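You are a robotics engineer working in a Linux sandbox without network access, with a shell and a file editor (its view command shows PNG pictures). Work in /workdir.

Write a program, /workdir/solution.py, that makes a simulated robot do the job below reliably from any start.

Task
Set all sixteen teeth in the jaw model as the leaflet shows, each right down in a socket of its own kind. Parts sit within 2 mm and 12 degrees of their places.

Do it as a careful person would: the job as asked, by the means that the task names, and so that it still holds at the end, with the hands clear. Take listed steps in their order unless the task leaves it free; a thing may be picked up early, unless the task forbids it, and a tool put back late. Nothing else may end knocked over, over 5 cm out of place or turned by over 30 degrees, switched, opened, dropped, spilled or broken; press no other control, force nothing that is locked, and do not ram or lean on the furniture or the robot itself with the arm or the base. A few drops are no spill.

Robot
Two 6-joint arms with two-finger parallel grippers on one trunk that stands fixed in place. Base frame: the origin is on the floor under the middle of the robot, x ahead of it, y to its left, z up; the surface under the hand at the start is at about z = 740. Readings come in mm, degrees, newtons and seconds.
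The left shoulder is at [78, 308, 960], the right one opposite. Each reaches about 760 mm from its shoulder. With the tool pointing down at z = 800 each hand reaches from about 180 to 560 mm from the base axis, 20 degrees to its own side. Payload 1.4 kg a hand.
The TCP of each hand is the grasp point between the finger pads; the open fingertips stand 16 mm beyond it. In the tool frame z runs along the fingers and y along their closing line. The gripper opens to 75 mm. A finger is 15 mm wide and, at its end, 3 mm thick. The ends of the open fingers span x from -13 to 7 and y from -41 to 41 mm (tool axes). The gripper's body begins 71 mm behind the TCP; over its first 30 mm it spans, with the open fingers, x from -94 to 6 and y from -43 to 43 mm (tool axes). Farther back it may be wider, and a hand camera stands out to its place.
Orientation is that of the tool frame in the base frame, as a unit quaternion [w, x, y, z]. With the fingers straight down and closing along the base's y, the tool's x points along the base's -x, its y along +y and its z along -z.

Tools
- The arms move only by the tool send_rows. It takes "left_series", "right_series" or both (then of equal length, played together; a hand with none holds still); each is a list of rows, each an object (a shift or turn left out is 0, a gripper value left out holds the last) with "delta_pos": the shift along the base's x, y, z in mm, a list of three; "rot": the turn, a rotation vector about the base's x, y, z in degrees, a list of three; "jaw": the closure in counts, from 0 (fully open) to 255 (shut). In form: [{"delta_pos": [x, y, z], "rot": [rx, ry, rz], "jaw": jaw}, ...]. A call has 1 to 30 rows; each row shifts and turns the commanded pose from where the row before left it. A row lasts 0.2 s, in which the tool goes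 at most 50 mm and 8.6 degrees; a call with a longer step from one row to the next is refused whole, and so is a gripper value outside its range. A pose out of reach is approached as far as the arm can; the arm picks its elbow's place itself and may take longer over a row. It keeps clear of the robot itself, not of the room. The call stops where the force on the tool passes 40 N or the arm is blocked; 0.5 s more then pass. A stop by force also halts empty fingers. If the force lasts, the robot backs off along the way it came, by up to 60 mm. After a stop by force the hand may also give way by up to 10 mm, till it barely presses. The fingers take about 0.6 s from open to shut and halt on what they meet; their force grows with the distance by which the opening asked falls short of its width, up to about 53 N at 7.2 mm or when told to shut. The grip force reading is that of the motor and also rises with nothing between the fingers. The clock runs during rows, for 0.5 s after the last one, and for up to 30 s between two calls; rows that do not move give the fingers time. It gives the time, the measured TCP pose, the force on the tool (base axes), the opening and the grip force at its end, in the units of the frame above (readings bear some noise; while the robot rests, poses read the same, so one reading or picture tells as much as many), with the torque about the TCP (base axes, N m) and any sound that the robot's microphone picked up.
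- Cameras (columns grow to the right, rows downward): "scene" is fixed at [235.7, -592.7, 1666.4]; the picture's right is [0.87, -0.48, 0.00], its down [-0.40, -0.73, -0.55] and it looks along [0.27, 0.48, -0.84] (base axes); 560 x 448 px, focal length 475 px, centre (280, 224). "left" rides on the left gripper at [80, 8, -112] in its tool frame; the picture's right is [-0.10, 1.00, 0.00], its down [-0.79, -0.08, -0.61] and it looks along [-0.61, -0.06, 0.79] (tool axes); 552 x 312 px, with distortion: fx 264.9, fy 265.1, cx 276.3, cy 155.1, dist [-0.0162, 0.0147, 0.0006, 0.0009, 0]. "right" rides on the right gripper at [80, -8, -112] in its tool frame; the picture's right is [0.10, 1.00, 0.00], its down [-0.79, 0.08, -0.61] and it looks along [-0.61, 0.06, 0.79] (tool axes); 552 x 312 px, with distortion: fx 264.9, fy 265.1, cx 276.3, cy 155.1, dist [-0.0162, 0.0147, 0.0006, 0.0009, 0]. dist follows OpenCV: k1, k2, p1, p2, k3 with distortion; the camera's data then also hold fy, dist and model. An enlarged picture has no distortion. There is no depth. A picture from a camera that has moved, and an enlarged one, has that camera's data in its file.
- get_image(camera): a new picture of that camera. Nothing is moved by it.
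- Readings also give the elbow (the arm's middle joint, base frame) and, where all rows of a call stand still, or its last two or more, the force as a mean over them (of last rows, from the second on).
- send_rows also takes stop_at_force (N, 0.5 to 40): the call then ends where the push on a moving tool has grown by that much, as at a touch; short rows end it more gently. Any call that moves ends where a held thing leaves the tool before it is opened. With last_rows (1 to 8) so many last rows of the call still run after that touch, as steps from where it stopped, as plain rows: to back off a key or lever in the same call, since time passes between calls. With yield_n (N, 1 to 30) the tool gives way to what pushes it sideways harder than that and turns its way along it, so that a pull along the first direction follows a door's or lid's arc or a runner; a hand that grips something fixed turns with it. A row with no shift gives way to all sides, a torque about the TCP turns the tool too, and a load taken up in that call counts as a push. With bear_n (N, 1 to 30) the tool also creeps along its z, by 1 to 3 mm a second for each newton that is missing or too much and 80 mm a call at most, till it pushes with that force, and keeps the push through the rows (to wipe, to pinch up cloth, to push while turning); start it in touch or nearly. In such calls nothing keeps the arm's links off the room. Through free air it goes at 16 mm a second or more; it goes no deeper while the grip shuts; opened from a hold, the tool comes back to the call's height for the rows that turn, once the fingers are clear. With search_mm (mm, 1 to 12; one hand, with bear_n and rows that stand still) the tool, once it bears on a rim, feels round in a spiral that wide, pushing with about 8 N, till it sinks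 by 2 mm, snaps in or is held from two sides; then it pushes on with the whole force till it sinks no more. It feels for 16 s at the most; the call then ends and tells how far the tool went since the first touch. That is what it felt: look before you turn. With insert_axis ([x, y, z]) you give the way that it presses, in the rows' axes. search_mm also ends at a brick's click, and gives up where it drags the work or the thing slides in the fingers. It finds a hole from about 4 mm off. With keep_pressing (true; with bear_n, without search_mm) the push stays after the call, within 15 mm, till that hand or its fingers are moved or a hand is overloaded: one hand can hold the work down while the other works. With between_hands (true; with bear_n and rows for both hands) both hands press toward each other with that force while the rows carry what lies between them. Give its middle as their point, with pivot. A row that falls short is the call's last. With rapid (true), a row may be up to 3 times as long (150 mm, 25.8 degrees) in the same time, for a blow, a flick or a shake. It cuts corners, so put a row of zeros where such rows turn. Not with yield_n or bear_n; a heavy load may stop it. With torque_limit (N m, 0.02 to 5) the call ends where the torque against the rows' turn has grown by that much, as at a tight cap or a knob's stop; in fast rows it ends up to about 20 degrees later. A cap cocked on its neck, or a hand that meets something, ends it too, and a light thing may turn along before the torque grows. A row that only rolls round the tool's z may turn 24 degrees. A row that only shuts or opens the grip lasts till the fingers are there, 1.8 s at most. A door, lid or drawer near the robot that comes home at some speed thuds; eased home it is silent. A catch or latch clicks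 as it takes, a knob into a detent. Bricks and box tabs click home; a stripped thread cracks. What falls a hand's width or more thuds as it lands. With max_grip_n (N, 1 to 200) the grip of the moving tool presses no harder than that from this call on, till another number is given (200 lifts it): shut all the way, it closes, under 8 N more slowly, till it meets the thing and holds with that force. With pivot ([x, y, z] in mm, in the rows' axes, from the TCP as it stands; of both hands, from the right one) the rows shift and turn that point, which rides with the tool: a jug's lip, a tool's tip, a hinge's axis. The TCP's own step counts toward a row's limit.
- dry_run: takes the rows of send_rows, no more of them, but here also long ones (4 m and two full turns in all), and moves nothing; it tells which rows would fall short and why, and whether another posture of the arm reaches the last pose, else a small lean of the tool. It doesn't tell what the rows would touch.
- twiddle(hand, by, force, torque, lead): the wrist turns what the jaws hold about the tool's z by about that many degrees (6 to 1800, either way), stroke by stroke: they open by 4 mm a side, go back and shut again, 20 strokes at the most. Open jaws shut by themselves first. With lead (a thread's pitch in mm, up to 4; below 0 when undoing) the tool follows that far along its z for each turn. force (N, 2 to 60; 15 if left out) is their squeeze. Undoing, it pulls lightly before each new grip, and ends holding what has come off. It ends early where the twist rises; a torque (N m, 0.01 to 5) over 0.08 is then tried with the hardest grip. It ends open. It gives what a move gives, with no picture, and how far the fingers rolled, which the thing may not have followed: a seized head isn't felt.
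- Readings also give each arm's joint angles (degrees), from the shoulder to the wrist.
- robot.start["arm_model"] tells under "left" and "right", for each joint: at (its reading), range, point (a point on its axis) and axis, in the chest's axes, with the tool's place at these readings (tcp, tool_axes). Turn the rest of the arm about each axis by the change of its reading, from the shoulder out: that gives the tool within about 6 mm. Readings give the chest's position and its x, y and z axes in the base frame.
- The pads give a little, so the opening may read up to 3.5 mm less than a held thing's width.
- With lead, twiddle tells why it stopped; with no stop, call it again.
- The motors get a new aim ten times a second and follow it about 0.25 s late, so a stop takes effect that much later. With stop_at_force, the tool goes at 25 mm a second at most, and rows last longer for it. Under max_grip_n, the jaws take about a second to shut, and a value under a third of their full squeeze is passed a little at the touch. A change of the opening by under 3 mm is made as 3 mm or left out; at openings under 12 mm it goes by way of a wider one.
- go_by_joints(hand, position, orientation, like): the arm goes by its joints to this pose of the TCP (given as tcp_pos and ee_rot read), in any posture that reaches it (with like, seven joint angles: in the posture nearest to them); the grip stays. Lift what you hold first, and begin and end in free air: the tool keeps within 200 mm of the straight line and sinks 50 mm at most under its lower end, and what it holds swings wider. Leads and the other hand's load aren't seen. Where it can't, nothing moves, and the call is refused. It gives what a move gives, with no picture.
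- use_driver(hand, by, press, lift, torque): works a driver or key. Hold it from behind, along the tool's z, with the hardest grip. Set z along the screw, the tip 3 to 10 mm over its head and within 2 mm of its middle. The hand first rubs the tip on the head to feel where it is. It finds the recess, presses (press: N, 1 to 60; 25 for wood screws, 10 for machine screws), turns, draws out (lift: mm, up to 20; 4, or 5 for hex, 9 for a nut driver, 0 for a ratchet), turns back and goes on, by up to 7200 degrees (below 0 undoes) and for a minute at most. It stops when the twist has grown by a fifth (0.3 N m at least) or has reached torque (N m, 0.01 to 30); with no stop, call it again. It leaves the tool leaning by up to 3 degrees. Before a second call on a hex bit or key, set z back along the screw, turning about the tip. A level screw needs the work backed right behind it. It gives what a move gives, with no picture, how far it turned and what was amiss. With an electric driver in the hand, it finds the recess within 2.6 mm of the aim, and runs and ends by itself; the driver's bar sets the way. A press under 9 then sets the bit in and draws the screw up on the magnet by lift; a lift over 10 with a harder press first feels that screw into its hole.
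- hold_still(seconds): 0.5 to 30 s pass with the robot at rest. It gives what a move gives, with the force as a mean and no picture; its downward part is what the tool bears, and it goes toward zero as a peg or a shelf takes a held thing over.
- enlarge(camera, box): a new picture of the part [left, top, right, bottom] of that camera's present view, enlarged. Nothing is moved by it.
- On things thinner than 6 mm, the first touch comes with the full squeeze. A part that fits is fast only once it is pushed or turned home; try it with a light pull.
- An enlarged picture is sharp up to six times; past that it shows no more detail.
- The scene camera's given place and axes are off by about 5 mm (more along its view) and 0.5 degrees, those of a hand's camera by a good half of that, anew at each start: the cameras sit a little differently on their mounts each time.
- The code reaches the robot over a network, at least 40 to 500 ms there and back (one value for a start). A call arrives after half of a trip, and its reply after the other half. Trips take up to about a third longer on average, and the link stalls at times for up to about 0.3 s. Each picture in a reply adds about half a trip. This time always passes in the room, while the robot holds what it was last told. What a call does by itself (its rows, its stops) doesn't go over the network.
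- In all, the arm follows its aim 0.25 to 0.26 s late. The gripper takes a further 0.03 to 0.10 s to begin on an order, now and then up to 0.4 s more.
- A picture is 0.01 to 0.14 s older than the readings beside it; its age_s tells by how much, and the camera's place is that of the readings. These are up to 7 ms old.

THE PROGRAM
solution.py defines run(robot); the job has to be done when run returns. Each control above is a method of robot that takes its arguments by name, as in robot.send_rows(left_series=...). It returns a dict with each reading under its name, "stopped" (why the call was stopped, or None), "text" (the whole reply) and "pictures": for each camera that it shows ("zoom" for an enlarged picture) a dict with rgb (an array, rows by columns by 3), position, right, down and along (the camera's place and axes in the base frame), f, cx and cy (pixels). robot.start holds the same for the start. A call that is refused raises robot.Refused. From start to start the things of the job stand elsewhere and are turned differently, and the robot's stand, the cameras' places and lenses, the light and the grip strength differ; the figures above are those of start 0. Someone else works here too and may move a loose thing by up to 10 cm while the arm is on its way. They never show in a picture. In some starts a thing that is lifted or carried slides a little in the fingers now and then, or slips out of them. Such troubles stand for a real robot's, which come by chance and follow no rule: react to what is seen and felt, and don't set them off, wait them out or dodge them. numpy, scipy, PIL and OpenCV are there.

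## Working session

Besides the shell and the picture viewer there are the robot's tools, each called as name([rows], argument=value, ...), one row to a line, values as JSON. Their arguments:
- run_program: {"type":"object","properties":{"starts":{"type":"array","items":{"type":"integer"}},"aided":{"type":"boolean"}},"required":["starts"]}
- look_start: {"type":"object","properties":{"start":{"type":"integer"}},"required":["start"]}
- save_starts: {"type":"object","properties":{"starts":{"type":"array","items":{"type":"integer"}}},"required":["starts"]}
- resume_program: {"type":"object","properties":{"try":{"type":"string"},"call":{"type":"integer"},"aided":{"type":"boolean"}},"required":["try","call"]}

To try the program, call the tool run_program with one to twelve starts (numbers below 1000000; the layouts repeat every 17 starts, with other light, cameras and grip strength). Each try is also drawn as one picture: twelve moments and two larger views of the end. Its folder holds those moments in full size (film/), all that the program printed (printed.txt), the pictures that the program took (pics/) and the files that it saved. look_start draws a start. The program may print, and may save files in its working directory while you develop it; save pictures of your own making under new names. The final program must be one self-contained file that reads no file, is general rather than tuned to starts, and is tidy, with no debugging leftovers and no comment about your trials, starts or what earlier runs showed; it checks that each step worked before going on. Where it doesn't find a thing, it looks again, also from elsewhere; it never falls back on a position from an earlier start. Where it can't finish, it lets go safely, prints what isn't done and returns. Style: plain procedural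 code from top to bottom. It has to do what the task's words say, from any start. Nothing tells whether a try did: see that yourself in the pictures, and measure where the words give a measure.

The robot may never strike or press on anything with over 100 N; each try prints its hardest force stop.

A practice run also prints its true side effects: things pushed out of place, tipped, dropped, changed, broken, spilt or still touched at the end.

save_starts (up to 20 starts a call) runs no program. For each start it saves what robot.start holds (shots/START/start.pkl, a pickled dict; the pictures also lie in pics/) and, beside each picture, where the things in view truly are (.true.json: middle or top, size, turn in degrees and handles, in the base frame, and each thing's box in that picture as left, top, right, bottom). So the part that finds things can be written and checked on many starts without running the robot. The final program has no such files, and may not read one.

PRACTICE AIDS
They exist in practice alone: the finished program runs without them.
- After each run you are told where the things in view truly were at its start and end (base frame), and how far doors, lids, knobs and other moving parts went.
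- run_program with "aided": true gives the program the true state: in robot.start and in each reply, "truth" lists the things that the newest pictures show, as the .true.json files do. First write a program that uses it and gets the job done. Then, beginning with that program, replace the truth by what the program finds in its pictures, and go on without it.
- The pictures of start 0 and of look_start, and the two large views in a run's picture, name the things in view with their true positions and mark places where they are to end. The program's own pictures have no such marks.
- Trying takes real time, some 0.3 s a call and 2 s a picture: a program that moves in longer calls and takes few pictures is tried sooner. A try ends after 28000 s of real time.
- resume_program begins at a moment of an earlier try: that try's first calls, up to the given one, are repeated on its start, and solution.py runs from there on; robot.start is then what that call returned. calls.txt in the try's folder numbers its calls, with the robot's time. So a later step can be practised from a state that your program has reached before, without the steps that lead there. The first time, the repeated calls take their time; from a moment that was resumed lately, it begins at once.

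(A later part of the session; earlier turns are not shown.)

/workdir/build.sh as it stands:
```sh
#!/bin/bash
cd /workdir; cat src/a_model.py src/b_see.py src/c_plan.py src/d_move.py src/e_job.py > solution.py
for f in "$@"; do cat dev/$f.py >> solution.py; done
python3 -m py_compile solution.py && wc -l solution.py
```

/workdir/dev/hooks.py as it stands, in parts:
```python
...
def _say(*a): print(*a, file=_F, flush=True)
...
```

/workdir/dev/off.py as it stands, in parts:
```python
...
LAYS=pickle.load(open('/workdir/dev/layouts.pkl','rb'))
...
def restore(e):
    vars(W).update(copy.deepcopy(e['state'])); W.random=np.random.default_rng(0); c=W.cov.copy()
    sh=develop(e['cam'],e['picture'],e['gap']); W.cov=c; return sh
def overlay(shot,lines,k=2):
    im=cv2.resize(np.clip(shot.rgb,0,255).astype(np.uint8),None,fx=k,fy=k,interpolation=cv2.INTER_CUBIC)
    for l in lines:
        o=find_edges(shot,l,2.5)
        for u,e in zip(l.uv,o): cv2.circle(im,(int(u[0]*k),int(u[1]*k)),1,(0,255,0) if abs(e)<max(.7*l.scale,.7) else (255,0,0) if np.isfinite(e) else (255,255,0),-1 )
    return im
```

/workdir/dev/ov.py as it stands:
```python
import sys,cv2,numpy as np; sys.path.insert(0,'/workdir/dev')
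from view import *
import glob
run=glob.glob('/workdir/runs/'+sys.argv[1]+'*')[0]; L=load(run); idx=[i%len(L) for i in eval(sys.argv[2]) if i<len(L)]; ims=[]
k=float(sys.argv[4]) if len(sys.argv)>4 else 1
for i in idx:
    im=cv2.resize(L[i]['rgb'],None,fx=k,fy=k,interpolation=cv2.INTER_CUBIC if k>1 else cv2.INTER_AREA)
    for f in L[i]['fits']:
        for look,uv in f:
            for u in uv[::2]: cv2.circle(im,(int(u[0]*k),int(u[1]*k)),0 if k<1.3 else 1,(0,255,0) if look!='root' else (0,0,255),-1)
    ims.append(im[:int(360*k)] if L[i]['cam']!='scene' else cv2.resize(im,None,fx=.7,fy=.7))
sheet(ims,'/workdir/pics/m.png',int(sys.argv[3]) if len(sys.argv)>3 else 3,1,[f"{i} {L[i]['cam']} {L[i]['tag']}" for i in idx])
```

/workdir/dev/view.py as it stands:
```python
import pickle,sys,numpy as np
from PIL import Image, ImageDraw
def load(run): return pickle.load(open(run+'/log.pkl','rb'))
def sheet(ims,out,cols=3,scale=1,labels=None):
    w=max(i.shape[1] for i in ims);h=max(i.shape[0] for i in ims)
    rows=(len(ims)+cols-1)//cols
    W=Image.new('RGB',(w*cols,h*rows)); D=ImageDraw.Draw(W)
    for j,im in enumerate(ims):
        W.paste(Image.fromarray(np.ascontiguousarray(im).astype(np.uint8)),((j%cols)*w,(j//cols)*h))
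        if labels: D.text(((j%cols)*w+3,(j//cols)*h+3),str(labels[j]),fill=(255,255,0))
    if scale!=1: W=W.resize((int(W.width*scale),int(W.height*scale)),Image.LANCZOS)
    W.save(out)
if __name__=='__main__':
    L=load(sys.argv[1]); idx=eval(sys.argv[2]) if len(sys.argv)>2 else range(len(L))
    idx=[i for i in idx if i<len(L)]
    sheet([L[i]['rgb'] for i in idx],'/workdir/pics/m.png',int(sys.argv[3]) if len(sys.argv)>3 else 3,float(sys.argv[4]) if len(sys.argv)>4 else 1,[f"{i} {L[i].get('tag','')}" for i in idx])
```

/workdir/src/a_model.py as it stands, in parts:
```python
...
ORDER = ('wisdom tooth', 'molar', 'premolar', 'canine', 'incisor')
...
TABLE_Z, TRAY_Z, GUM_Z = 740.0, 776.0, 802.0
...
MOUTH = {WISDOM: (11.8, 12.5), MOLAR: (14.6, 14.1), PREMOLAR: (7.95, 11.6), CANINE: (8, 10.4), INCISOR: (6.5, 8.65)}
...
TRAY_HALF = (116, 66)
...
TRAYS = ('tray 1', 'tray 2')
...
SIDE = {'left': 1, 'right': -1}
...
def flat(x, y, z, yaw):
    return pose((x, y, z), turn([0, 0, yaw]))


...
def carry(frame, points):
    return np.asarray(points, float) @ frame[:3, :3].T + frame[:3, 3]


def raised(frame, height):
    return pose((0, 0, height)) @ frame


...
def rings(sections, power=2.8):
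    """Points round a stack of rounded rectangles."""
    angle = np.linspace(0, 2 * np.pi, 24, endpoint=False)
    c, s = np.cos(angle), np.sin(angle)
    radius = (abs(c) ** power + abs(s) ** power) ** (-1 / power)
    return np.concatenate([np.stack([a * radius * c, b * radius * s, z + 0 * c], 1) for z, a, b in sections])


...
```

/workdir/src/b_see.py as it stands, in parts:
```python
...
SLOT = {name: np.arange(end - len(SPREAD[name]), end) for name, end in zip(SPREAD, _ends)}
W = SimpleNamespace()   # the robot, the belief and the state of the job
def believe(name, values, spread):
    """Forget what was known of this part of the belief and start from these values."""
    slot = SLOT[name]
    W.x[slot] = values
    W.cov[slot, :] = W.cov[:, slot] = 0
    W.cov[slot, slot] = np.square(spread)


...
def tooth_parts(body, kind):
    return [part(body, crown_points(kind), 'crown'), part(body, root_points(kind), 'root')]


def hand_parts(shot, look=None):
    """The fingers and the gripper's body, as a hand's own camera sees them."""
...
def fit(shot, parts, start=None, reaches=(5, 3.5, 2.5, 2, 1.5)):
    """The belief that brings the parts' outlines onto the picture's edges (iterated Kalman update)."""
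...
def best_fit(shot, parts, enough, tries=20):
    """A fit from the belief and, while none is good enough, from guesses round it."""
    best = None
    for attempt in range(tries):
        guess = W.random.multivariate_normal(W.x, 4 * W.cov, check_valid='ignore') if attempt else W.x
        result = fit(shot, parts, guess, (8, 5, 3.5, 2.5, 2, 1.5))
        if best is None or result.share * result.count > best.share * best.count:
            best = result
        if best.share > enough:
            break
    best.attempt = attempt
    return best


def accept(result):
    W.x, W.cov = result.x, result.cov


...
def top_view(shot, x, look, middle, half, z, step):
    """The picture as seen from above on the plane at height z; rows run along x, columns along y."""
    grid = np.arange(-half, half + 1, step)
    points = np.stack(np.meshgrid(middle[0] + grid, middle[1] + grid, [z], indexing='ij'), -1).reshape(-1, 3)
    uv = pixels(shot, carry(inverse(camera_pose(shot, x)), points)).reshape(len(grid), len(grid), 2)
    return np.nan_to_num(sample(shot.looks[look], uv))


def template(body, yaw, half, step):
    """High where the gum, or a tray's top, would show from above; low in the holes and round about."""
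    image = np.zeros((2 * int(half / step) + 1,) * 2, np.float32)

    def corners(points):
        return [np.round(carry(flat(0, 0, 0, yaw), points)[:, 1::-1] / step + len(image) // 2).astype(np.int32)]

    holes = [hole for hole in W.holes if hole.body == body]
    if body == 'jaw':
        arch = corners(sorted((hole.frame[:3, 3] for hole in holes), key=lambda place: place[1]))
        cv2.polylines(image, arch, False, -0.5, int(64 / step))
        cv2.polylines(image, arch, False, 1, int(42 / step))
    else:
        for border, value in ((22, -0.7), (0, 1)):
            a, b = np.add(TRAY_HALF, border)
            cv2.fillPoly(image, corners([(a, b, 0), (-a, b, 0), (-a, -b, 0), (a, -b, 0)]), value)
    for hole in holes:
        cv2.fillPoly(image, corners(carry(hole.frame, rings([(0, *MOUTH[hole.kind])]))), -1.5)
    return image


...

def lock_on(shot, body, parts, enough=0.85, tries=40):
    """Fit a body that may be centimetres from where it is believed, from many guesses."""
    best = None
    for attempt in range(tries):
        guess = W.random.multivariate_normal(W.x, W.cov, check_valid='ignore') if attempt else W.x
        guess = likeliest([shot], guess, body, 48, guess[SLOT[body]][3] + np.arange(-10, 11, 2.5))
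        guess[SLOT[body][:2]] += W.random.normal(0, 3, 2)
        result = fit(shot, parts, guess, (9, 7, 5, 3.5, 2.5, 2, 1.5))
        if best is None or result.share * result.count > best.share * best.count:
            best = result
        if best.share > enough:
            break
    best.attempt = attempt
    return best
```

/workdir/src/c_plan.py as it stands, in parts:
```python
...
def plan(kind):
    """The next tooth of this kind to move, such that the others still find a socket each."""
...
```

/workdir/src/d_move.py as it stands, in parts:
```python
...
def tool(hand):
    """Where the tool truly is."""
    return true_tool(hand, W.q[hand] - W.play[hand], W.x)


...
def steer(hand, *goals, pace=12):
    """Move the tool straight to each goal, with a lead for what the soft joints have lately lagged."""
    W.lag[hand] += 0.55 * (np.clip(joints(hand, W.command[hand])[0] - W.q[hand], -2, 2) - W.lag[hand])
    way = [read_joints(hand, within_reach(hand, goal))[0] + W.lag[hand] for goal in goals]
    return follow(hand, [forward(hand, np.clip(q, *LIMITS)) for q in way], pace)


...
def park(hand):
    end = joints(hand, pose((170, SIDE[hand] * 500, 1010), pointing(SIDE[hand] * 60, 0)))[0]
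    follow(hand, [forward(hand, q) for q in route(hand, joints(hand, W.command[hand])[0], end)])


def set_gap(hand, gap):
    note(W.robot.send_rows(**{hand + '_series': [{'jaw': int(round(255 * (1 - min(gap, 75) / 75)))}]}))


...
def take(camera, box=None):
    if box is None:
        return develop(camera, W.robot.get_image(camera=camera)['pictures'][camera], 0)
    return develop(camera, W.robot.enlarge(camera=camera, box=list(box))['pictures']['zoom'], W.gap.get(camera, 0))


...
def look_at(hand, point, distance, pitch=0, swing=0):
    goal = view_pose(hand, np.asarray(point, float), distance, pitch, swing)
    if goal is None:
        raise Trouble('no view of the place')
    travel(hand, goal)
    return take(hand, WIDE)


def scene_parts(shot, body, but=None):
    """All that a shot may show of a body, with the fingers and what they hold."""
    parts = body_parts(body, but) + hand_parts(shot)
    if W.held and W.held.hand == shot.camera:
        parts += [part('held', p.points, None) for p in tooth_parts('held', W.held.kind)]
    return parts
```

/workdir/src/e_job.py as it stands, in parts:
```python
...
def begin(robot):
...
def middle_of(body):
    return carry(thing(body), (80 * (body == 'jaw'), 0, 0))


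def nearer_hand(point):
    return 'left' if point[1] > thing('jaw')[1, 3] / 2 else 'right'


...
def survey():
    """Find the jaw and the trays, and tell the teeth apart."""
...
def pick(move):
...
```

View /workdir/pics/m.png

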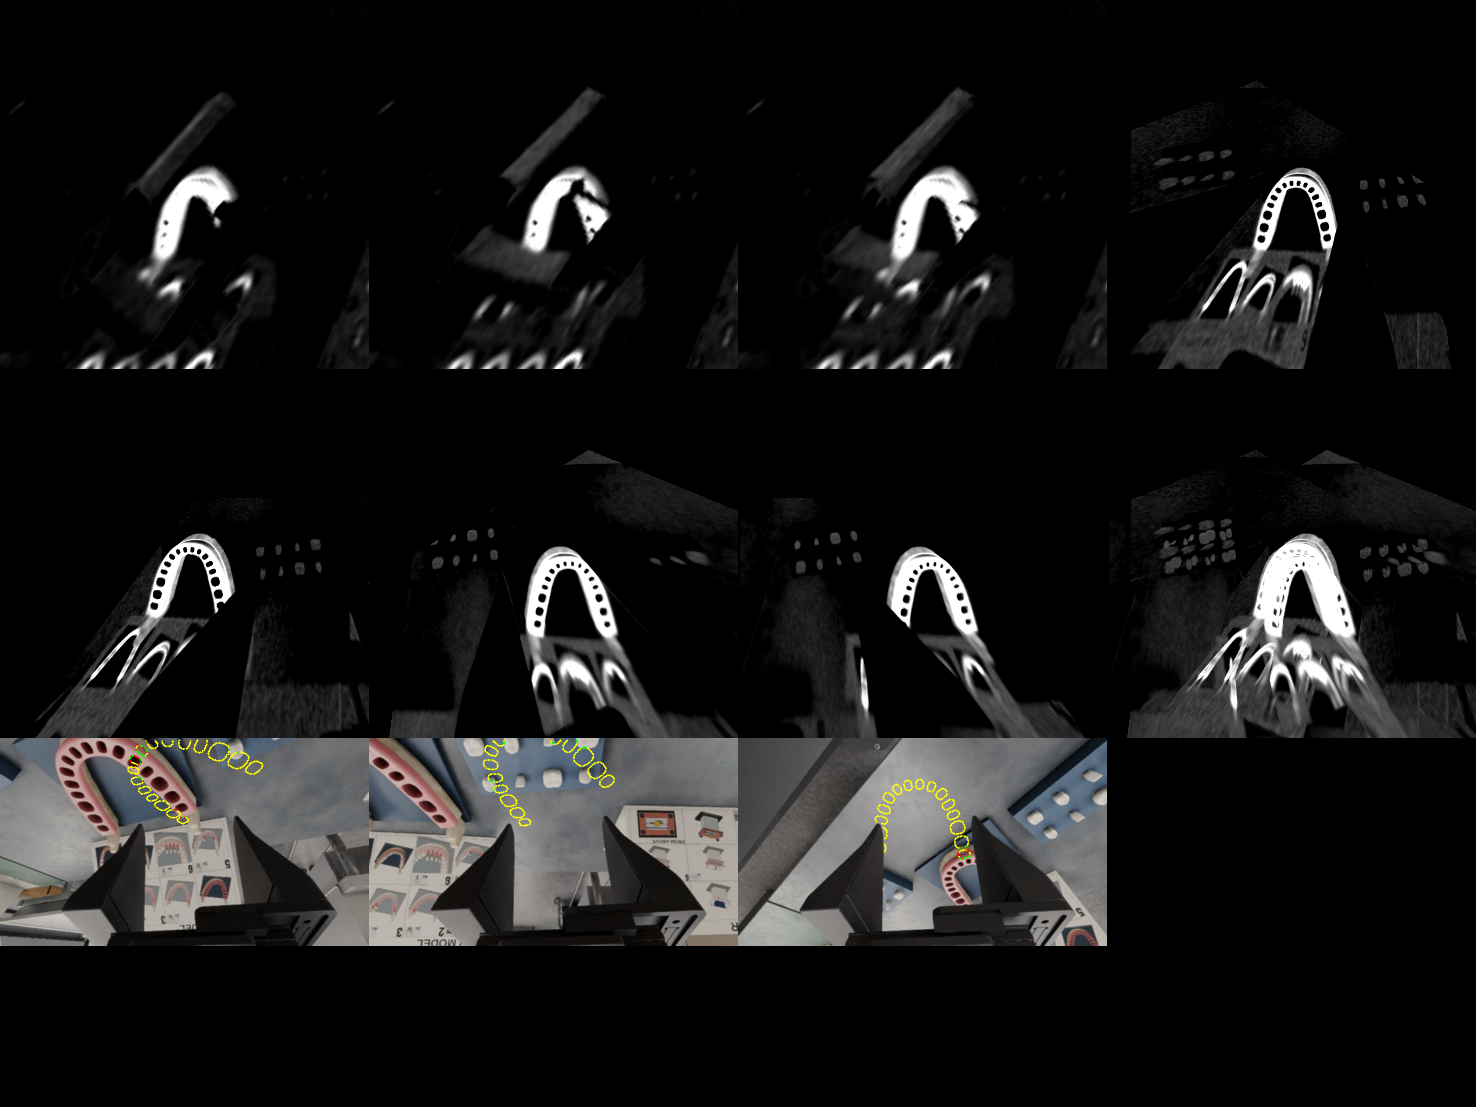

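```bash
cd /workdir && python3 - <<'E'
import glob,re,numpy as np
for f in sorted(glob.glob('runs/014_*/trace.txt')+glob.glob('runs/012_*/trace.txt')):
    rows=[]
    for l in open(f):
        m=re.search(r'pic (\d+) see_held share ([\d.]+)/(\d+).*moved \[(.*?)\] x \[(.*?)\]',l)
        if m: rows.append([int(m[1]),float(m[2]),int(m[3])]+[float(v) for v in m[5].split()])
    if not rows: continue
    r=np.array(rows); bad=r[(r[:,1]<0.45)|(abs(r[:,3:6]).max(1)>2.5)|(abs(r[:,6:]).max(1)>4.5)]
    print(f[5:-10],len(r),'share',np.percentile(r[:,1],[5,50]).round(2),'max',abs(r[:,3:]).max(0).round(1),[ (int(b[0]),b[1]) for b in bad])
E
cat runs/014_start30/calls.txt | tail -8 | cut -c1-200; ls runs/014_start30 runs/014_start30/film
```

```text
012_start0 37 share [0.52 0.65] max [0.9 0.6 1.5 2.9 2.4 0.4] []
012_start10 33 share [0.53 0.66] max [0.8 0.4 2.3 2.4 1.8 0.3] []
012_start11 37 share [0.52 0.62] max [1.  0.5 1.  2.  2.1 0.2] []
012_start12 9 share [0.52 0.71] max [0.5 0.3 0.9 1.4 1.8 0.2] []
012_start2 36 share [0.53 0.64] max [0.8 0.7 1.4 2.6 2.2 0.2] []
012_start3 5 share [0.67 0.71] max [0.5 0.3 1.  1.9 2.5 0.2] []
012_start4 43 share [0.54 0.63] max [0.7 0.4 1.2 1.9 2.4 0.2] []
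012_start5 38 share [0.49 0.61] max [0.6 0.4 1.  1.8 2.3 0.3] []
012_start6 39 share [0.54 0.61] max [0.8 0.5 1.4 2.2 2.  0.2] []
012_start7 3 share [0.6  0.71] max [0.6 0.2 0.9 0.3 2.3 0.1] []
012_start8 34 share [0.5  0.61] max [0.6 0.5 1.2 1.5 2.2 0.2] []
012_start9 38 share [0.52 0.63] max [0.6 0.6 0.7 2.2 2.2 0.1] []
014_start1001 32 share [0.5  0.62] max [0.7 0.6 1.3 2.4 2.1 0.2] [(33, np.float64(0.11))]
014_start123456 32 share [0.53 0.63] max [0.5 0.3 0.7 1.9 2.  0.2] []
014_start20 35 share [0.46 0.61] max [0.4 0.4 1.3 2.6 2.1 0.3] [(90, np.float64(0.43))]
014_start24 33 share [0.44 0.62] max [1.1 0.4 1.9 1.7 3.2 0.3] [(23, np.float64(0.39)), (114, np.float64(0.4))]
014_start29 38 share [0.53 0.66] max [0.7 0.5 1.2 2.3 2.6 0.1] []
014_start30 11 share [0.53 0.64] max [0.8 0.3 1.2 1.1 1.7 0.2] []
014_start31 34 share [0.49 0.63] max [1.  0.6 2.  1.9 2.7 0.2] [(114, np.float64(0.35))]
014_start32 32 share [0.53 0.63] max [0.6 0.4 1.1 1.9 2.9 0.2] []
014_start5002 32 share [0.49 0.65] max [0.9 0.4 0.9 2.2 2.7 0.3] []
151 294.2 s enlarge
152 295.4 s send_rows
153 296.6 s send_rows
154 298.0 s send_rows
155 300.0 s send_rows
156 300.3 s enlarge
157 302.4 s send_rows
158 302.7 s get_image
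runs/014_start30:
calls.txt
film
film.png
log.pkl
mov.pkl
pics
printed.txt
solution.py
trace.txt

runs/014_start30/film:
00_0s.png
01_13s.png
02_35s.png
03_62s.png
04_78s.png
05_96s.png
06_124s.png
07_150s.png
08_181s.png
09_232s.png
10_280s.png
11_303s.png
```

```bash
cd /workdir && python3 dev/ov.py 014_start30 "[49,50,51,52]" 2 1.4
```

```text
(no output)
```

View /workdir/pics/m.png

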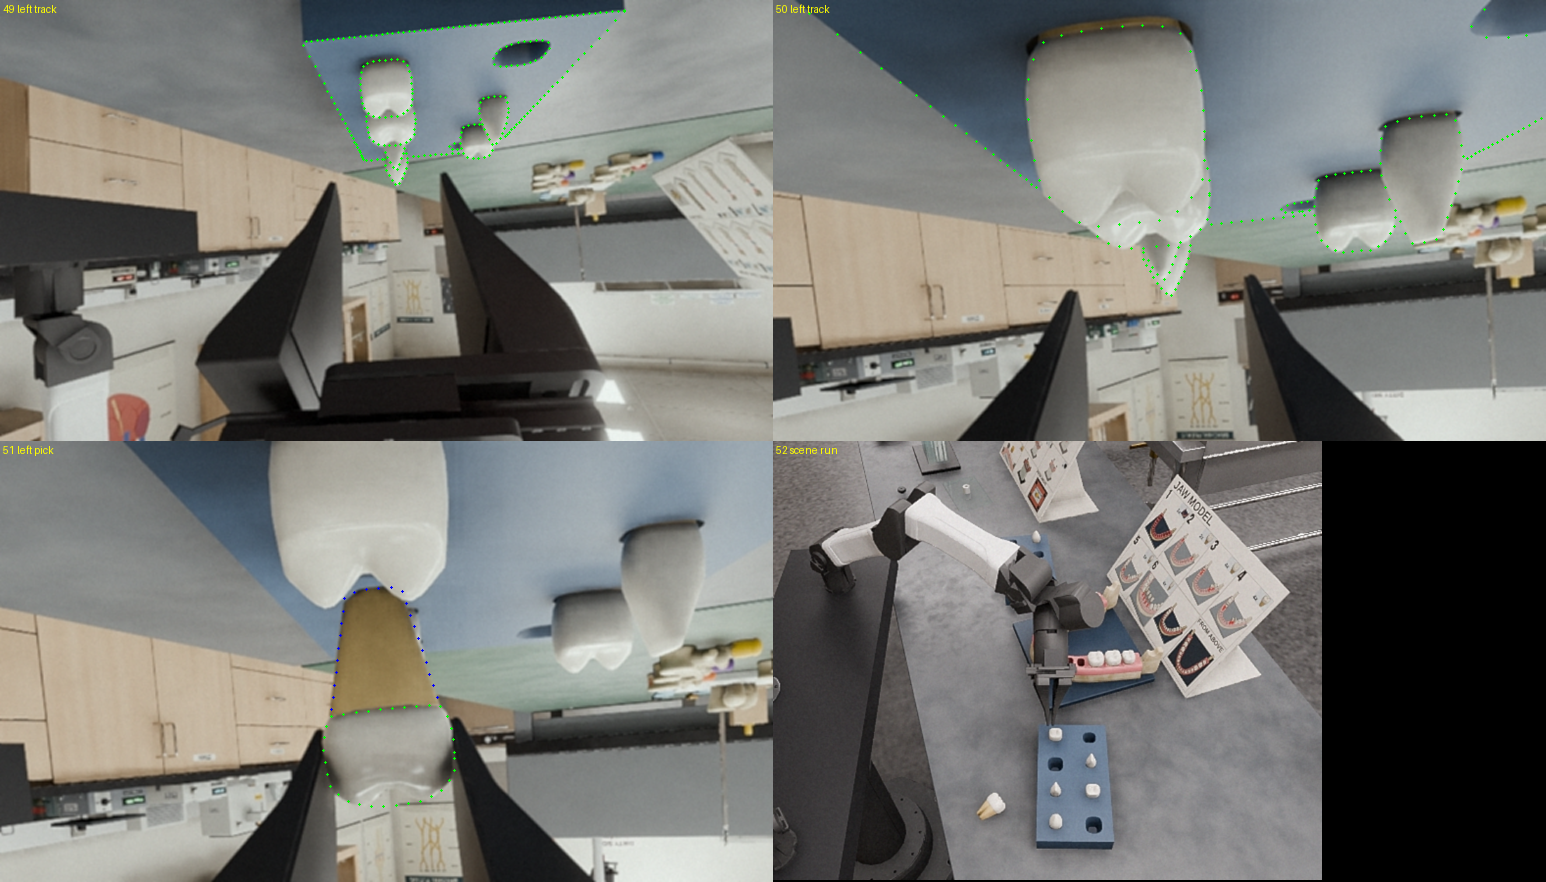

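```bash
cd /workdir && cat > dev/t20.py <<'E'
exec(open('/workdir/dev/off.py').read())
ims=[];lab=[]
for run,i in ((20,90),(24,23),(24,114),(31,114)):
    L=load(f'/workdir/runs/014_start{run}'); sh=restore(L[i])
    parts=tooth_parts('held', W.held.kind) + hand_parts(sh)
    believe('tooth', 0, [1, 0.7, 1, 2, 2, 1]); r=fit(sh,parts); print(run,i,L[i]['tag'],round(r.share,2),r.x[SLOT['tooth']])
    believe('tooth', 0, [5, 2, 5, 8, 15, 5]); r2=best_fit(sh,parts,0.9,10); print('   ',round(r2.share,2),r2.x[SLOT['tooth']])
    ims.append(overlay(sh,r.lines,1)); ims.append(overlay(sh,r2.lines,1))
sheet([i[:,80:470] for i in ims],'/workdir/pics/m.png',4)
E
python3 dev/t20.py
```

```text
20 90 track 0.44 [-0.12  0.15  0.12  1.69  0.7  -0.06]
    0.45 [-1.93  0.33  2.1   1.55 -0.92  1.08]
24 23 track 0.39 [0.15 0.18 0.74 0.95 3.2  0.2 ]
    0.66 [-0.3   0.2   3.47  1.12 -5.53  0.07]
24 114 track 0.41 [-0.25  0.22  0.52  0.04  0.38  0.  ]
    0.48 [ -5.56  -0.18  -4.21   4.41 -32.1    0.48]
31 114 pick 0.35 [ 0.22  0.62  0.19 -0.    0.01  0.11]
    0.53 [ 0.83  1.67  2.46 -2.39 -2.44  3.72]
```

View /workdir/pics/m.png

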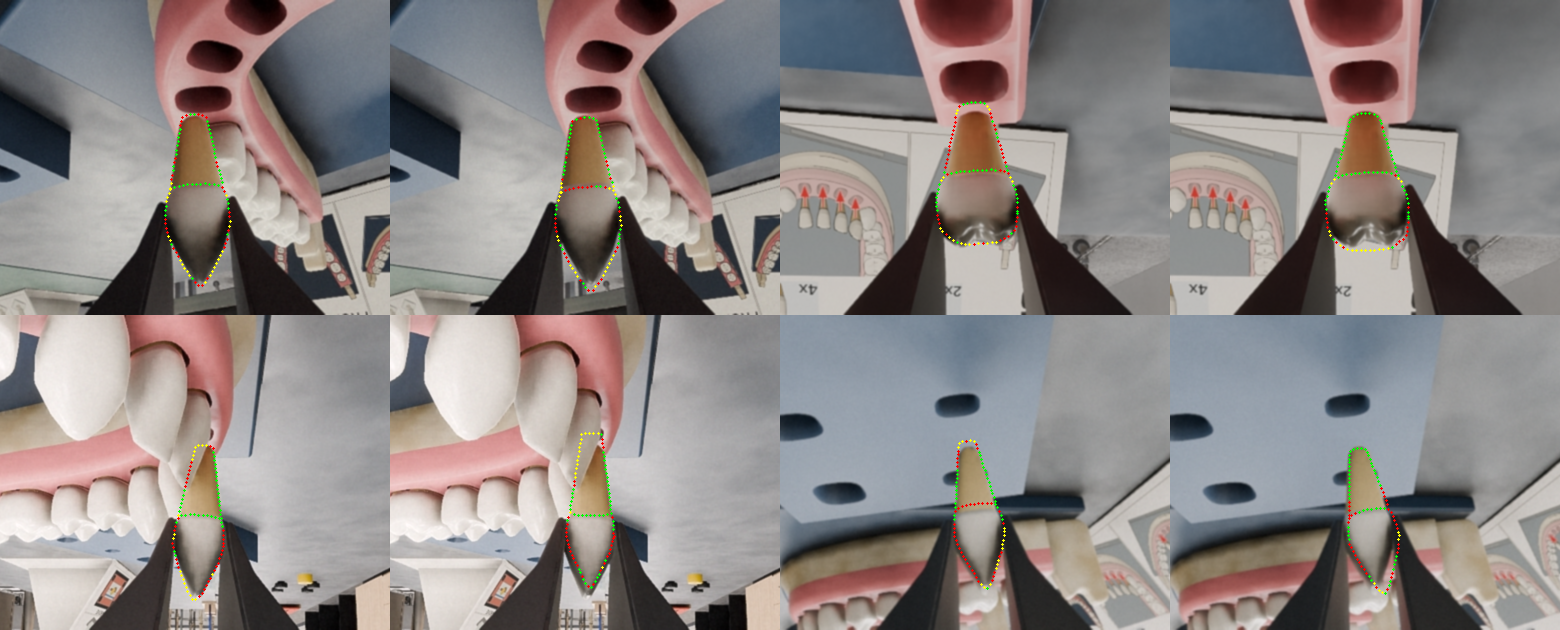

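```bash
cd /workdir && python3 - <<'E'
s=open('src/b_see.py').read()
old=s[s.index("def template(body"):s.index("def lock_on(")]
new='''def template(body, yaw, half, step, sharp):
    """High where the gum, or a tray's top, would show from above; low round about, and in the holes if the picture is sharp."""
    image = np.zeros((2 * int(half / step) + 1,) * 2, np.float32)

    def corners(points):
        return [np.round(carry(flat(0, 0, 0, yaw), points)[:, 1::-1] / step + len(image) // 2).astype(np.int32)]

    holes = [hole for hole in W.holes if hole.body == body]
    if body == 'jaw':
        arch = corners(sorted((hole.frame[:3, 3] for hole in holes), key=lambda place: place[1]))
        cv2.polylines(image, arch, False, -0.5, int(64 / step))
        cv2.polylines(image, arch, False, 1, int(42 / step))
    else:
        for border, value in ((22, -0.7), (0, 1)):
            a, b = np.add(TRAY_HALF, border)
            cv2.fillPoly(image, corners([(a, b, 0), (-a, b, 0), (-a, -b, 0), (a, -b, 0)]), value)
    for hole in holes:
        cv2.fillPoly(image, corners(carry(hole.frame, rings([(0, *MOUTH[hole.kind])]))), -1.5 if sharp or body != 'jaw' else 0.5)
    return image


def likeliest(shots, x, body, span, yaws, keep_off=()):
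    """The belief x with the body put where one of the pictures most looks like it, within span of its place."""
    step, half = 3, 222 if body == 'jaw' else 165
    span, middle = step * int(span / step), x[SLOT[body]]
    scores = -np.inf
    for shot in shots:
        view = top_view(shot, x, 'gum' if body == 'jaw' else 'tray', middle, span + half, middle[2], step)
        patterns = [template(body, yaw, half, step, shot.camera != 'scene') for yaw in yaws]
        scores = np.maximum(scores, [cv2.matchTemplate(view, pattern, cv2.TM_CCORR) for pattern in patterns])
    grid = np.arange(-span, span + 1, step)
    xs, ys = np.meshgrid(middle[0] + grid, middle[1] + grid, indexing='ij')
    for place, radius in keep_off:
        scores[:, np.hypot(xs - place[0], ys - place[1]) < radius] = -np.inf
    k, i, j = np.unravel_index(scores.argmax(), scores.shape)
    x = x.copy()
    x[SLOT[body]] = xs[i, j], ys[i, j], middle[2], yaws[k]
    return x


'''
s=s.replace(old,new)
s=s.replace("    best.attempt = attempt\n","")
open('src/b_see.py','w').write(s)
E
cat > dev/t21.py <<'E'
exec(open('/workdir/dev/off.py').read())
import glob,re
def guess(shots,s):
    W.x[SLOT['jaw']]=520,0,GUM_Z,0
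    for t in TRAYS: W.x[SLOT[t]]=520,0,TRAY_Z,0
    x=likeliest(shots,W.x,'jaw',330,np.arange(-45,46,3)); j=x[SLOT['jaw']]; T=LAYS[s%17]
    txt=f"jaw {(j[[0,1,3]]-T['jaw']).round(0)}"
    W.x[SLOT['jaw']]=(*T['jaw'][:2],GUM_Z,T['jaw'][2]); off=[(middle_of('jaw'),190)]
    for t in TRAYS:
        g=likeliest(shots,W.x,t,600,np.arange(-180,0,4),off)[SLOT[t]]; h='left' if g[1]>T['jaw'][1] else 'right'
        d=g[[0,1,3]]-T[h]; d[2]=(d[2]+90)%180-90; txt+=f" {h} {d.round(0)}"; off.append((T[h],130))
    return txt
for run in sorted(glob.glob('/workdir/runs/01[24]_*')):
    s=int(run.split('start')[1]); L=load(run)
    print(s,guess([restore(L[i]) for i in (0,1)],s),flush=True)
    if s==77777:
        for idx in ([4,5,6,7],[9,10,11,12]): print('  hands',guess([restore(L[i]) for i in idx],s))
E
python3 dev/t21.py; grep -ho '"name": *"[a-z ]*"' shots/*/pics/*.true.json | sort | uniq -c | sort -rn | head -12; head -c 600 shots/0/pics/*scene.true.json
```

```text
0 jaw [-7. -6. -7.] right [1. 4. 2.] left [ 4.  9. -1.]
10 jaw [ 1.  8. -1.] left [ 5. -4.  1.] right [  9. -10.  -2.]
11 jaw [-7. -2.  0.] left [ 2. -7.  2.] right [  4. -13.   2.]
12 jaw [-13.  23.   2.] right [9. 2. 1.] left [5. 8. 2.]
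2 jaw [-0. 10. -2.] left [15. -5. -1.] right [ 22. -10.  -1.]
3 jaw [-7. 20.  5.] left [-17. -14.   0.] right [-26. -18.   0.]
4 jaw [-1.  8. -1.] left [-7.  9.  0.] right [-5.  8.  1.]
5 jaw [-1.  5.  0.] left [-2. 18. -1.] right [-1. 25.  1.]
6 jaw [ -5. -33.  -2.] right [-1. 10.  2.] left [-3.  9.  1.]
7 jaw [-2.  4.  2.] left [11. -4.  1.] right [ 11. -10.   0.]
8 jaw [-11.  -9.  -6.] right [ 9. -3.  1.] left [ 9.  1. -2.]
9 jaw [-5. -3.  0.] left [  2. -10.   1.] right [ 2. -7.  1.]
1001 jaw [-14. -15.   3.] left [-1.  6. -1.] right [-4.  1. -1.]
123456 jaw [-24.  34.   4.] left [-3.  4. -1.] right [ 1.  5. -1.]
20 jaw [11. 11. -7.] right [1. 3. 0.] left [-2.  1.  0.]
24 jaw [-14.  -2.  -4.] right [-1. 14.  0.] left [ 2. 17.  1.]
29 jaw [ 5. 29. -1.] left [14. -4. -2.] right [ 18. -10.   1.]
30 jaw [ -8. -15.  -1.] right [-7.  8.  0.] left [-8. 15.  0.]
31 jaw [6. 6. 3.] left [ 2.  3. -1.] right [-0.  3.  0.]
32 jaw [-14. -18.   3.] left [-1.  0. -1.] right [-1. -5. -1.]
5002 jaw [ 5. 11. -1.] left [2. 6. 0.] right [-5. 14.  1.]
77777 jaw [-3. -8.  4.] left [ 3. 40.  3.] right [ 7. 35.  3.]
  hands jaw [-21. -11.  -5.] left [ 18. -20.  -5.] right [28. -7. -1.]
  hands jaw [-30.  -8.  -5.] left [ 24. -20.  -5.] right [22.  5. -5.]
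    204 "name": "premolar tooth"
    204 "name": "molar tooth"
    201 "name": "incisor tooth"
    102 "name": "wisdom tooth"
    102 "name": "canine tooth"
      3 "name": "yellow filler cap"
{"time_s": 0.0, "things": [{"name": "incisor tooth", "centre": [396.0, -395.0, 776.0], "size": [16.0, 18.0, 56.0], "yaw": -74.0, "tilt": 0, "foot_top_z": [748.0, 804.0], "box": [299, 366, 309, 378]}, {"name": "incisor tooth", "centre": [567.0, 264.0, 776.0], "size": [16.0, 18.0, 56.0], "yaw": -91.0, "tilt": 0, "foot_top_z": [748.0, 804.0], "box": [229, 109, 236, 121]}, {"name": "incisor tooth", "centre": [632.0, 204.0, 776.0], "size": [16.0, 18.0, 56.0], "yaw": -91.0, "tilt": 0, "foot_top_z": [748.0, 804.0], "box": [261, 115, 268, 127]}, {"name": "incisor tooth", "centre": [443.0, -321.0, 776.
```

```bash
cd /workdir && sed -i "s/guess = likeliest(\[shot\], guess, body, 48,/guess = likeliest([shot], guess, body, 60,/" src/b_see.py && cat > dev/e5.py <<'E'


_DROP = {'rows': None}
class _Dropper:
    """Opens the fingers for a moment after so many rows, and reports it like a slip."""
    def __init__(s, r): s.r = r; s.start = r.start; s.Refused = r.Refused
    def __getattr__(s, n): return getattr(s.r, n)
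    def send_rows(s, **k):
        key = [a for a in k if a.endswith('_series')][0]; rows = k[key]
        if _DROP['rows'] is None or not W.held or any('jaw' in r for r in rows): return s.r.send_rows(**k)
        if _DROP['rows'] >= len(rows):
            _DROP['rows'] -= len(rows); return s.r.send_rows(**k)
        n = _DROP['rows']; _DROP['rows'] = None
        rows = [dict(r) for r in rows[:n + 3]]; rows[n]['jaw'] = int(255 * (1 - (W.gap[key[:-7]] + 9) / 75))
        s.r.send_rows(**{key: rows}); rep = s.r.send_rows(**{key: [{'jaw': 255}]})
        rep['stopped'] = 'stopped in row 1: the held thing left the tool'
        return rep
E
cat > dev/e6.py <<'E'

def experiment(robot):
    begin(_Dropper(robot)); survey(); rnd = np.random.default_rng(int(abs(W.x[SLOT['jaw']][1]) * 100))
    for kind in ORDER:
        for _ in range(2):
            move = plan(kind)
            if not move: break
            _DROP['rows'] = n = int(rnd.integers(3, 40))
            try:
                pick(move); place(move.hand, move.target)
                _say('NODROP', n)
            except Trouble as t:
                _say('DROPPED', kind, n, tool(move.hand)[:3, 3], t); W.held = None
                steer(move.hand, raised(tool(move.hand), 60))
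            _DROP['rows'] = None
    park(W.active); take('scene')
    for hand in SIDE:
        set_gap(hand, 75)
        for b in ('jaw',) + TRAYS:
            if b == 'jaw' or nearer_hand(middle_of(b)) == hand:
                for d, p, off in ((380, 10, 0), (300, 0, -110)):
                    try:
                        sh = look_at(hand, middle_of(b) + [off, 0, 0], d, p); r = best_fit(sh, scene_parts(sh, b), 0.6, 5)
                        if r.share > 0.45: accept(r)
                    except Trouble as t: _say(t)
    park(W.active); take('scene')
E
./build.sh hooks e5 e6
```

```text
1121 solution.py
```

run_program(starts=[0,5,8,30], aided=true)

```text
start 0: the program ran to its end; ended at 559 s after 283 calls; force stops 0; side effects: none; picture: runs/015_start0/film.png
truly, at the start (base frame, mm): incisor tooth middle [396.0, -395.0, 776.0], turned -74.0 degrees; incisor tooth middle [567.0, 264.0, 776.0], turned -91.0 degrees; incisor tooth middle [632.0, 204.0, 776.0], turned -91.0 degrees; incisor tooth middle [443.0, -321.0, 776.0], turned -74.0 degrees; canine tooth middle [635.0, 320.0, 778.0], turned -91.0 degrees; canine tooth middle [413.0, -451.0, 778.0], turned -74.0 degrees; premolar tooth middle [566.0, 206.0, 774.0], turned -91.0 degrees; premolar tooth middle [363.0, -284.0, 774.0], turned -74.0 degrees; premolar tooth middle [460.0, -376.0, 774.0], turned -74.0 degrees; premolar tooth middle [630.0, 146.0, 774.0], turned -91.0 degrees; molar tooth middle [569.0, 322.0, 773.0], turned -91.0 degrees; molar tooth middle [476.0, -432.0, 773.0], turned -74.0 degrees; molar tooth middle [380.0, -339.0, 773.0], turned -74.0 degrees; molar tooth middle [633.0, 262.0, 773.0], turned -91.0 degrees; wisdom tooth middle [427.0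, -265.0, 772.0], turned -74.0 degrees; wisdom tooth middle [564.0, 148.0, 772.0], turned -91.0 degrees
truly, at the end (base frame, mm): incisor tooth middle [396.0, -395.0, 776.0], turned -73.0 degrees; incisor tooth middle [507.0, -94.0, 802.0], turned -72.0 degrees; incisor tooth middle [515.0, -34.0, 802.0], turned -123.0 degrees; incisor tooth middle [443.0, -321.0, 776.0], turned -73.0 degrees; canine tooth middle [451.0, 138.0, 748.0], turned -96.0 degrees; canine tooth middle [624.0, -30.0, 764.0], turned 67.0 degrees; premolar tooth middle [456.0, -1.0, 748.0], turned -47.0 degrees; premolar tooth middle [363.0, -284.0, 774.0], turned -73.0 degrees; premolar tooth middle [558.0, -142.0, 800.0], turned -26.0 degrees; premolar tooth middle [630.0, 146.0, 774.0], turned -91.0 degrees; molar tooth middle [506.0, 118.0, 753.0], turned -57.0 degrees; molar tooth middle [559.0, -261.0, 753.0], turned 15.0 degrees; molar tooth middle [380.0, -339.0, 773.0], turned -73.0 degrees; molar tooth middle [633.0, 262.0, 773.0], turned -91.0 degrees; wisdom tooth middle [590.0, -418.0, 750.0], turned 49.0 degrees; wisdom tooth middle [668.0, -259.0, 750.0], turned 170.0 degrees

start 5: the program ran to its end; ended at 456 s after 244 calls; force stops 0; side effects: none; picture: runs/015_start5/film.png
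truly, at the start (base frame, mm): incisor tooth middle [496.0, -308.0, 776.0], turned -81.0 degrees; incisor tooth middle [521.0, 378.0, 776.0], turned -63.0 degrees; incisor tooth middle [606.0, 355.0, 776.0], turned -63.0 degrees; incisor tooth middle [552.0, -241.0, 776.0], turned -81.0 degrees; canine tooth middle [554.0, 459.0, 778.0], turned -63.0 degrees; canine tooth middle [505.0, -365.0, 778.0], turned -81.0 degrees; premolar tooth middle [547.0, 326.0, 774.0], turned -63.0 degrees; premolar tooth middle [478.0, -194.0, 774.0], turned -81.0 degrees; premolar tooth middle [561.0, -298.0, 774.0], turned -81.0 degrees; premolar tooth middle [632.0, 303.0, 774.0], turned -63.0 degrees; molar tooth middle [495.0, 429.0, 773.0], turned -63.0 degrees; molar tooth middle [570.0, -355.0, 773.0], turned -81.0 degrees; molar tooth middle [487.0, -251.0, 773.0], turned -81.0 degrees; molar tooth middle [580.0, 407.0, 773.0], turned -63.0 degrees; wisdom tooth middle [543.0, -183.0, 772.0], turned -81.0 degrees; wisdom tooth middle [573.0, 274.0, 772.0], turned -63.0 degrees
truly, at the end (base frame, mm): incisor tooth middle [496.0, -308.0, 776.0], turned -81.0 degrees; incisor tooth middle [521.0, 378.0, 776.0], turned -63.0 degrees; incisor tooth middle [568.0, 170.0, 762.0], turned -7.0 degrees; incisor tooth middle [552.0, -241.0, 776.0], turned -81.0 degrees; canine tooth middle [554.0, 459.0, 778.0], turned -63.0 degrees; canine tooth middle [475.0, -6.0, 764.0], turned -6.0 degrees; premolar tooth middle [547.0, 326.0, 774.0], turned -63.0 degrees; premolar tooth middle [478.0, -194.0, 774.0], turned -81.0 degrees; premolar tooth middle [539.0, -14.0, 800.0], turned -24.0 degrees; premolar tooth middle [611.0, 300.0, 802.0], turned -63.0 degrees; molar tooth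 middle [495.0, 429.0, 773.0], turned -63.0 degrees; molar tooth middle [570.0, -355.0, 773.0], turned -81.0 degrees; molar tooth middle [487.0, -251.0, 773.0], turned -81.0 degrees; molar tooth middle [580.0, 407.0, 773.0], turned -63.0 degrees; wisdom tooth middle [608.0, -120.0, 751.0], turned -10.0 degrees; wisdom tooth middle [590.0, 121.0, 812.0], turned -125.0 degrees

start 8: the program ran to its end; ended at 384 s after 199 calls; force stops 0; side effects: none; picture: runs/015_start8/film.png
truly, at the start (base frame, mm): incisor tooth middle [323.0, -346.0, 776.0], turned -101.0 degrees; incisor tooth middle [458.0, 281.0, 776.0], turned -102.0 degrees; incisor tooth middle [510.0, 210.0, 776.0], turned -102.0 degrees; incisor tooth middle [398.0, -301.0, 776.0], turned -101.0 degrees; canine tooth middle [534.0, 324.0, 778.0], turned -102.0 degrees; canine tooth middle [312.0, -403.0, 778.0], turned -101.0 degrees; premolar tooth middle [445.0, 224.0, 774.0], turned -102.0 degrees; premolar tooth middle [344.0, -232.0, 774.0], turned -101.0 degrees; premolar tooth middle [388.0, -358.0, 774.0], turned -101.0 degrees; premolar tooth middle [498.0, 153.0, 774.0], turned -102.0 degrees; molar tooth middle [470.0, 337.0, 773.0], turned -102.0 degrees; molar tooth middle [377.0, -415.0, 773.0], turned -101.0 degrees; molar tooth middle [334.0, -289.0, 773.0], turned -101.0 degrees; molar tooth middle [522.0, 267.0, 773.0], turned -102.0 degrees; wisdom tooth middle [409.0, -244.0, 772.0], turned -101.0 degrees; wisdom tooth middle [433.0, 167.0, 772.0], turned -102.0 degrees
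truly, at the end (base frame, mm): incisor tooth middle [323.0, -346.0, 776.0], turned -101.0 degrees; incisor tooth middle [458.0, 281.0, 776.0], turned -102.0 degrees; incisor tooth middle [467.0, 85.0, 746.0], turned 167.0 degrees; incisor tooth middle [398.0, -301.0, 776.0], turned -101.0 degrees; canine tooth middle [515.0, 326.0, 806.0], turned -102.0 degrees; canine tooth middle [472.0, -222.0, 748.0], turned 8.0 degrees; premolar tooth middle [445.0, 224.0, 774.0], turned -102.0 degrees; premolar tooth middle [344.0, -232.0, 774.0], turned -101.0 degrees; premolar tooth middle [388.0, -358.0, 774.0], turned -101.0 degrees; premolar tooth middle [498.0, 153.0, 774.0], turned -102.0 degrees; molar tooth middle [372.0, 27.0, 753.0], turned -166.0 degrees; molar tooth middle [211.0, -584.0, 765.0], turned 126.0 degrees; molar tooth middle [334.0, -289.0, 773.0], turned -101.0 degrees; molar tooth middle [522.0, 267.0, 773.0], turned -102.0 degrees; wisdom tooth middle [570.0, -266.0, 750.0], turned 51.0 degrees; wisdom tooth middle [366.0, -35.0, 750.0], turned 111.0 degrees

start 30: the program ran to its end; ended at 468 s after 246 calls; force stops 0; side effects: none; picture: runs/015_start30/film.png
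truly, at the start (base frame, mm): incisor tooth middle [497.0, -208.0, 776.0], turned -96.0 degrees; incisor tooth middle [455.0, 466.0, 776.0], turned -88.0 degrees; incisor tooth middle [523.0, 410.0, 776.0], turned -88.0 degrees; incisor tooth middle [569.0, -157.0, 776.0], turned -96.0 degrees; canine tooth middle [519.0, 526.0, 778.0], turned -88.0 degrees; canine tooth middle [491.0, -265.0, 778.0], turned -96.0 degrees; premolar tooth middle [457.0, 408.0, 774.0], turned -88.0 degrees; premolar tooth middle [509.0, -92.0, 774.0], turned -96.0 degrees; premolar tooth middle [563.0, -214.0, 774.0], turned -96.0 degrees; premolar tooth middle [525.0, 352.0, 774.0], turned -88.0 degrees; molar tooth middle [453.0, 524.0, 773.0], turned -88.0 degrees; molar tooth middle [557.0, -272.0, 773.0], turned -96.0 degrees; molar tooth middle [503.0, -150.0, 773.0], turned -96.0 degrees; molar tooth middle [521.0, 468.0, 773.0], turned -88.0 degrees; wisdom tooth middle [574.0, -99.0, 772.0], turned -96.0 degrees; wisdom tooth middle [459.0, 350.0, 772.0], turned -88.0 degrees
truly, at the end (base frame, mm): incisor tooth middle [497.0, -208.0, 776.0], turned -96.0 degrees; incisor tooth middle [455.0, 466.0, 776.0], turned -88.0 degrees; incisor tooth middle [400.0, 30.0, 746.0], turned 34.0 degrees; incisor tooth middle [499.0, 154.0, 802.0], turned -102.0 degrees; canine tooth middle [544.0, 87.0, 810.0], turned -176.0 degrees; canine tooth middle [404.0, -14.0, 748.0], turned -143.0 degrees; premolar tooth middle [546.0, 207.0, 800.0], turned -146.0 degrees; premolar tooth middle [509.0, -92.0, 774.0], turned -96.0 degrees; premolar tooth middle [563.0, -214.0, 774.0], turned -96.0 degrees; premolar tooth middle [522.0, 231.0, 766.0], turned -36.0 degrees; molar tooth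 middle [604.0, 240.0, 799.0], turned -153.0 degrees; molar tooth middle [557.0, -272.0, 773.0], turned -96.0 degrees; molar tooth middle [503.0, -150.0, 773.0], turned -96.0 degrees; molar tooth middle [521.0, 468.0, 773.0], turned -88.0 degrees; wisdom tooth middle [569.0, -111.0, 786.0], turned 12.0 degrees; wisdom tooth middle [478.0, 284.0, 751.0], turned -122.0 degrees
```

```bash
cd /workdir && for s in 0 5 8 30; do grep -h "DROPPED\|NODROP" runs/015_start$s/trace.txt | cut -c1-70 | tr '\n' ';' | sed 's/the arm was stopped on its way//g; s/DROPPED//g; s/  */ /g'; echo; done; python3 - <<'E'
import sys; sys.path.insert(0,'/workdir/dev')
from view import *
ims=[];lab=[]
for s in (0,5,8,30):
    L=load(f'/workdir/runs/015_start{s}'); n=len(L)
    for i in (n-9,n-7,n-3): ims.append(L[i]['rgb'][:250]); lab.append(f"{s} {i} {L[i]['cam']}")
sheet(ims,'/workdir/pics/m.png',3,1,lab)
E
```

```text
 wisdom tooth 16 [ 480.03 -196.72 953.98] the arm was stopped ; wisdom tooth 30 [ 568.45 -309.33 979.98] the arm was stopped ; molar 29 [ 607.52 -169.98 852.81] lost sight of the jaw; molar 18 [515.69 33.85 952.45] ;NODROP 33; premolar 15 [503.38 155.34 905.2 ] the arm was stopped on its ;NODROP 38; canine 20 [488.08 35.7 905.43] the arm was stopped on its wa; incisor 36 [497.44 -90.54 855.87] the hand met something;NODROP 39;
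 wisdom tooth 39 [643.06 160.43 859.45] lost sight of the jaw; wisdom tooth 10 [ 526.23 -137.73 912.73] the arm was stopped ; molar 4 [527.27 125.22 906.61] lost the tooth; molar 5 [518.04 -9.87 901.78] lost the tooth;NODROP 27; premolar 9 [588.74 283.05 908.78] the arm was stopped on its w; canine 26 [ 509.8 -349.66 824.79] lost sight of the tray 2; canine 36 [441.57 6.86 947.65] the arm was stopped on its wa; incisor 22 [493.11 168.55 939.96] the arm was stopped on its w; incisor 3 [467.75 8.59 901.01] lost the tooth;
 wisdom tooth 16 [ 419.62 -249.04 921.64] the arm was stopped ; wisdom tooth 19 [499.97 -3.97 926.89] the arm was stopped on ; molar 14 [ 420.68 -347.77 933.16] the arm was stopped on its ; molar 20 [500.04 10.65 957.98] ; premolar 13 [ 387.76 -360.94 798.24] the fingers did not clos; premolar 33 [ 387.49 -361.68 796.96] the fingers did not clos; canine 9 [517.63 251.02 899.77] ; canine 28 [ 382.33 -288.54 965. ] the arm was stopped on its; incisor 18 [458.39 108.35 912.39] the arm was stopped on its w; incisor 4 [470.24 -21.77 906.74] lost the tooth;
 wisdom tooth 15 [497.75 209. 905.03] the arm was stopped on ; wisdom tooth 8 [567.61 -39. 898.43] the arm was stopped on i;NODROP 38; molar 7 [506.89 432. 900.73] ; premolar 27 [514.24 188.79 902.71] the arm was stopped on its ; premolar 30 [538.88 204.54 855.83] the hand met something;NODROP 30; canine 18 [456.75 -64.32 912.13] the arm was stopped on its wa; incisor 31 [477.45 134.59 901.08] the arm was stopped on its w;NODROP 38;
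```

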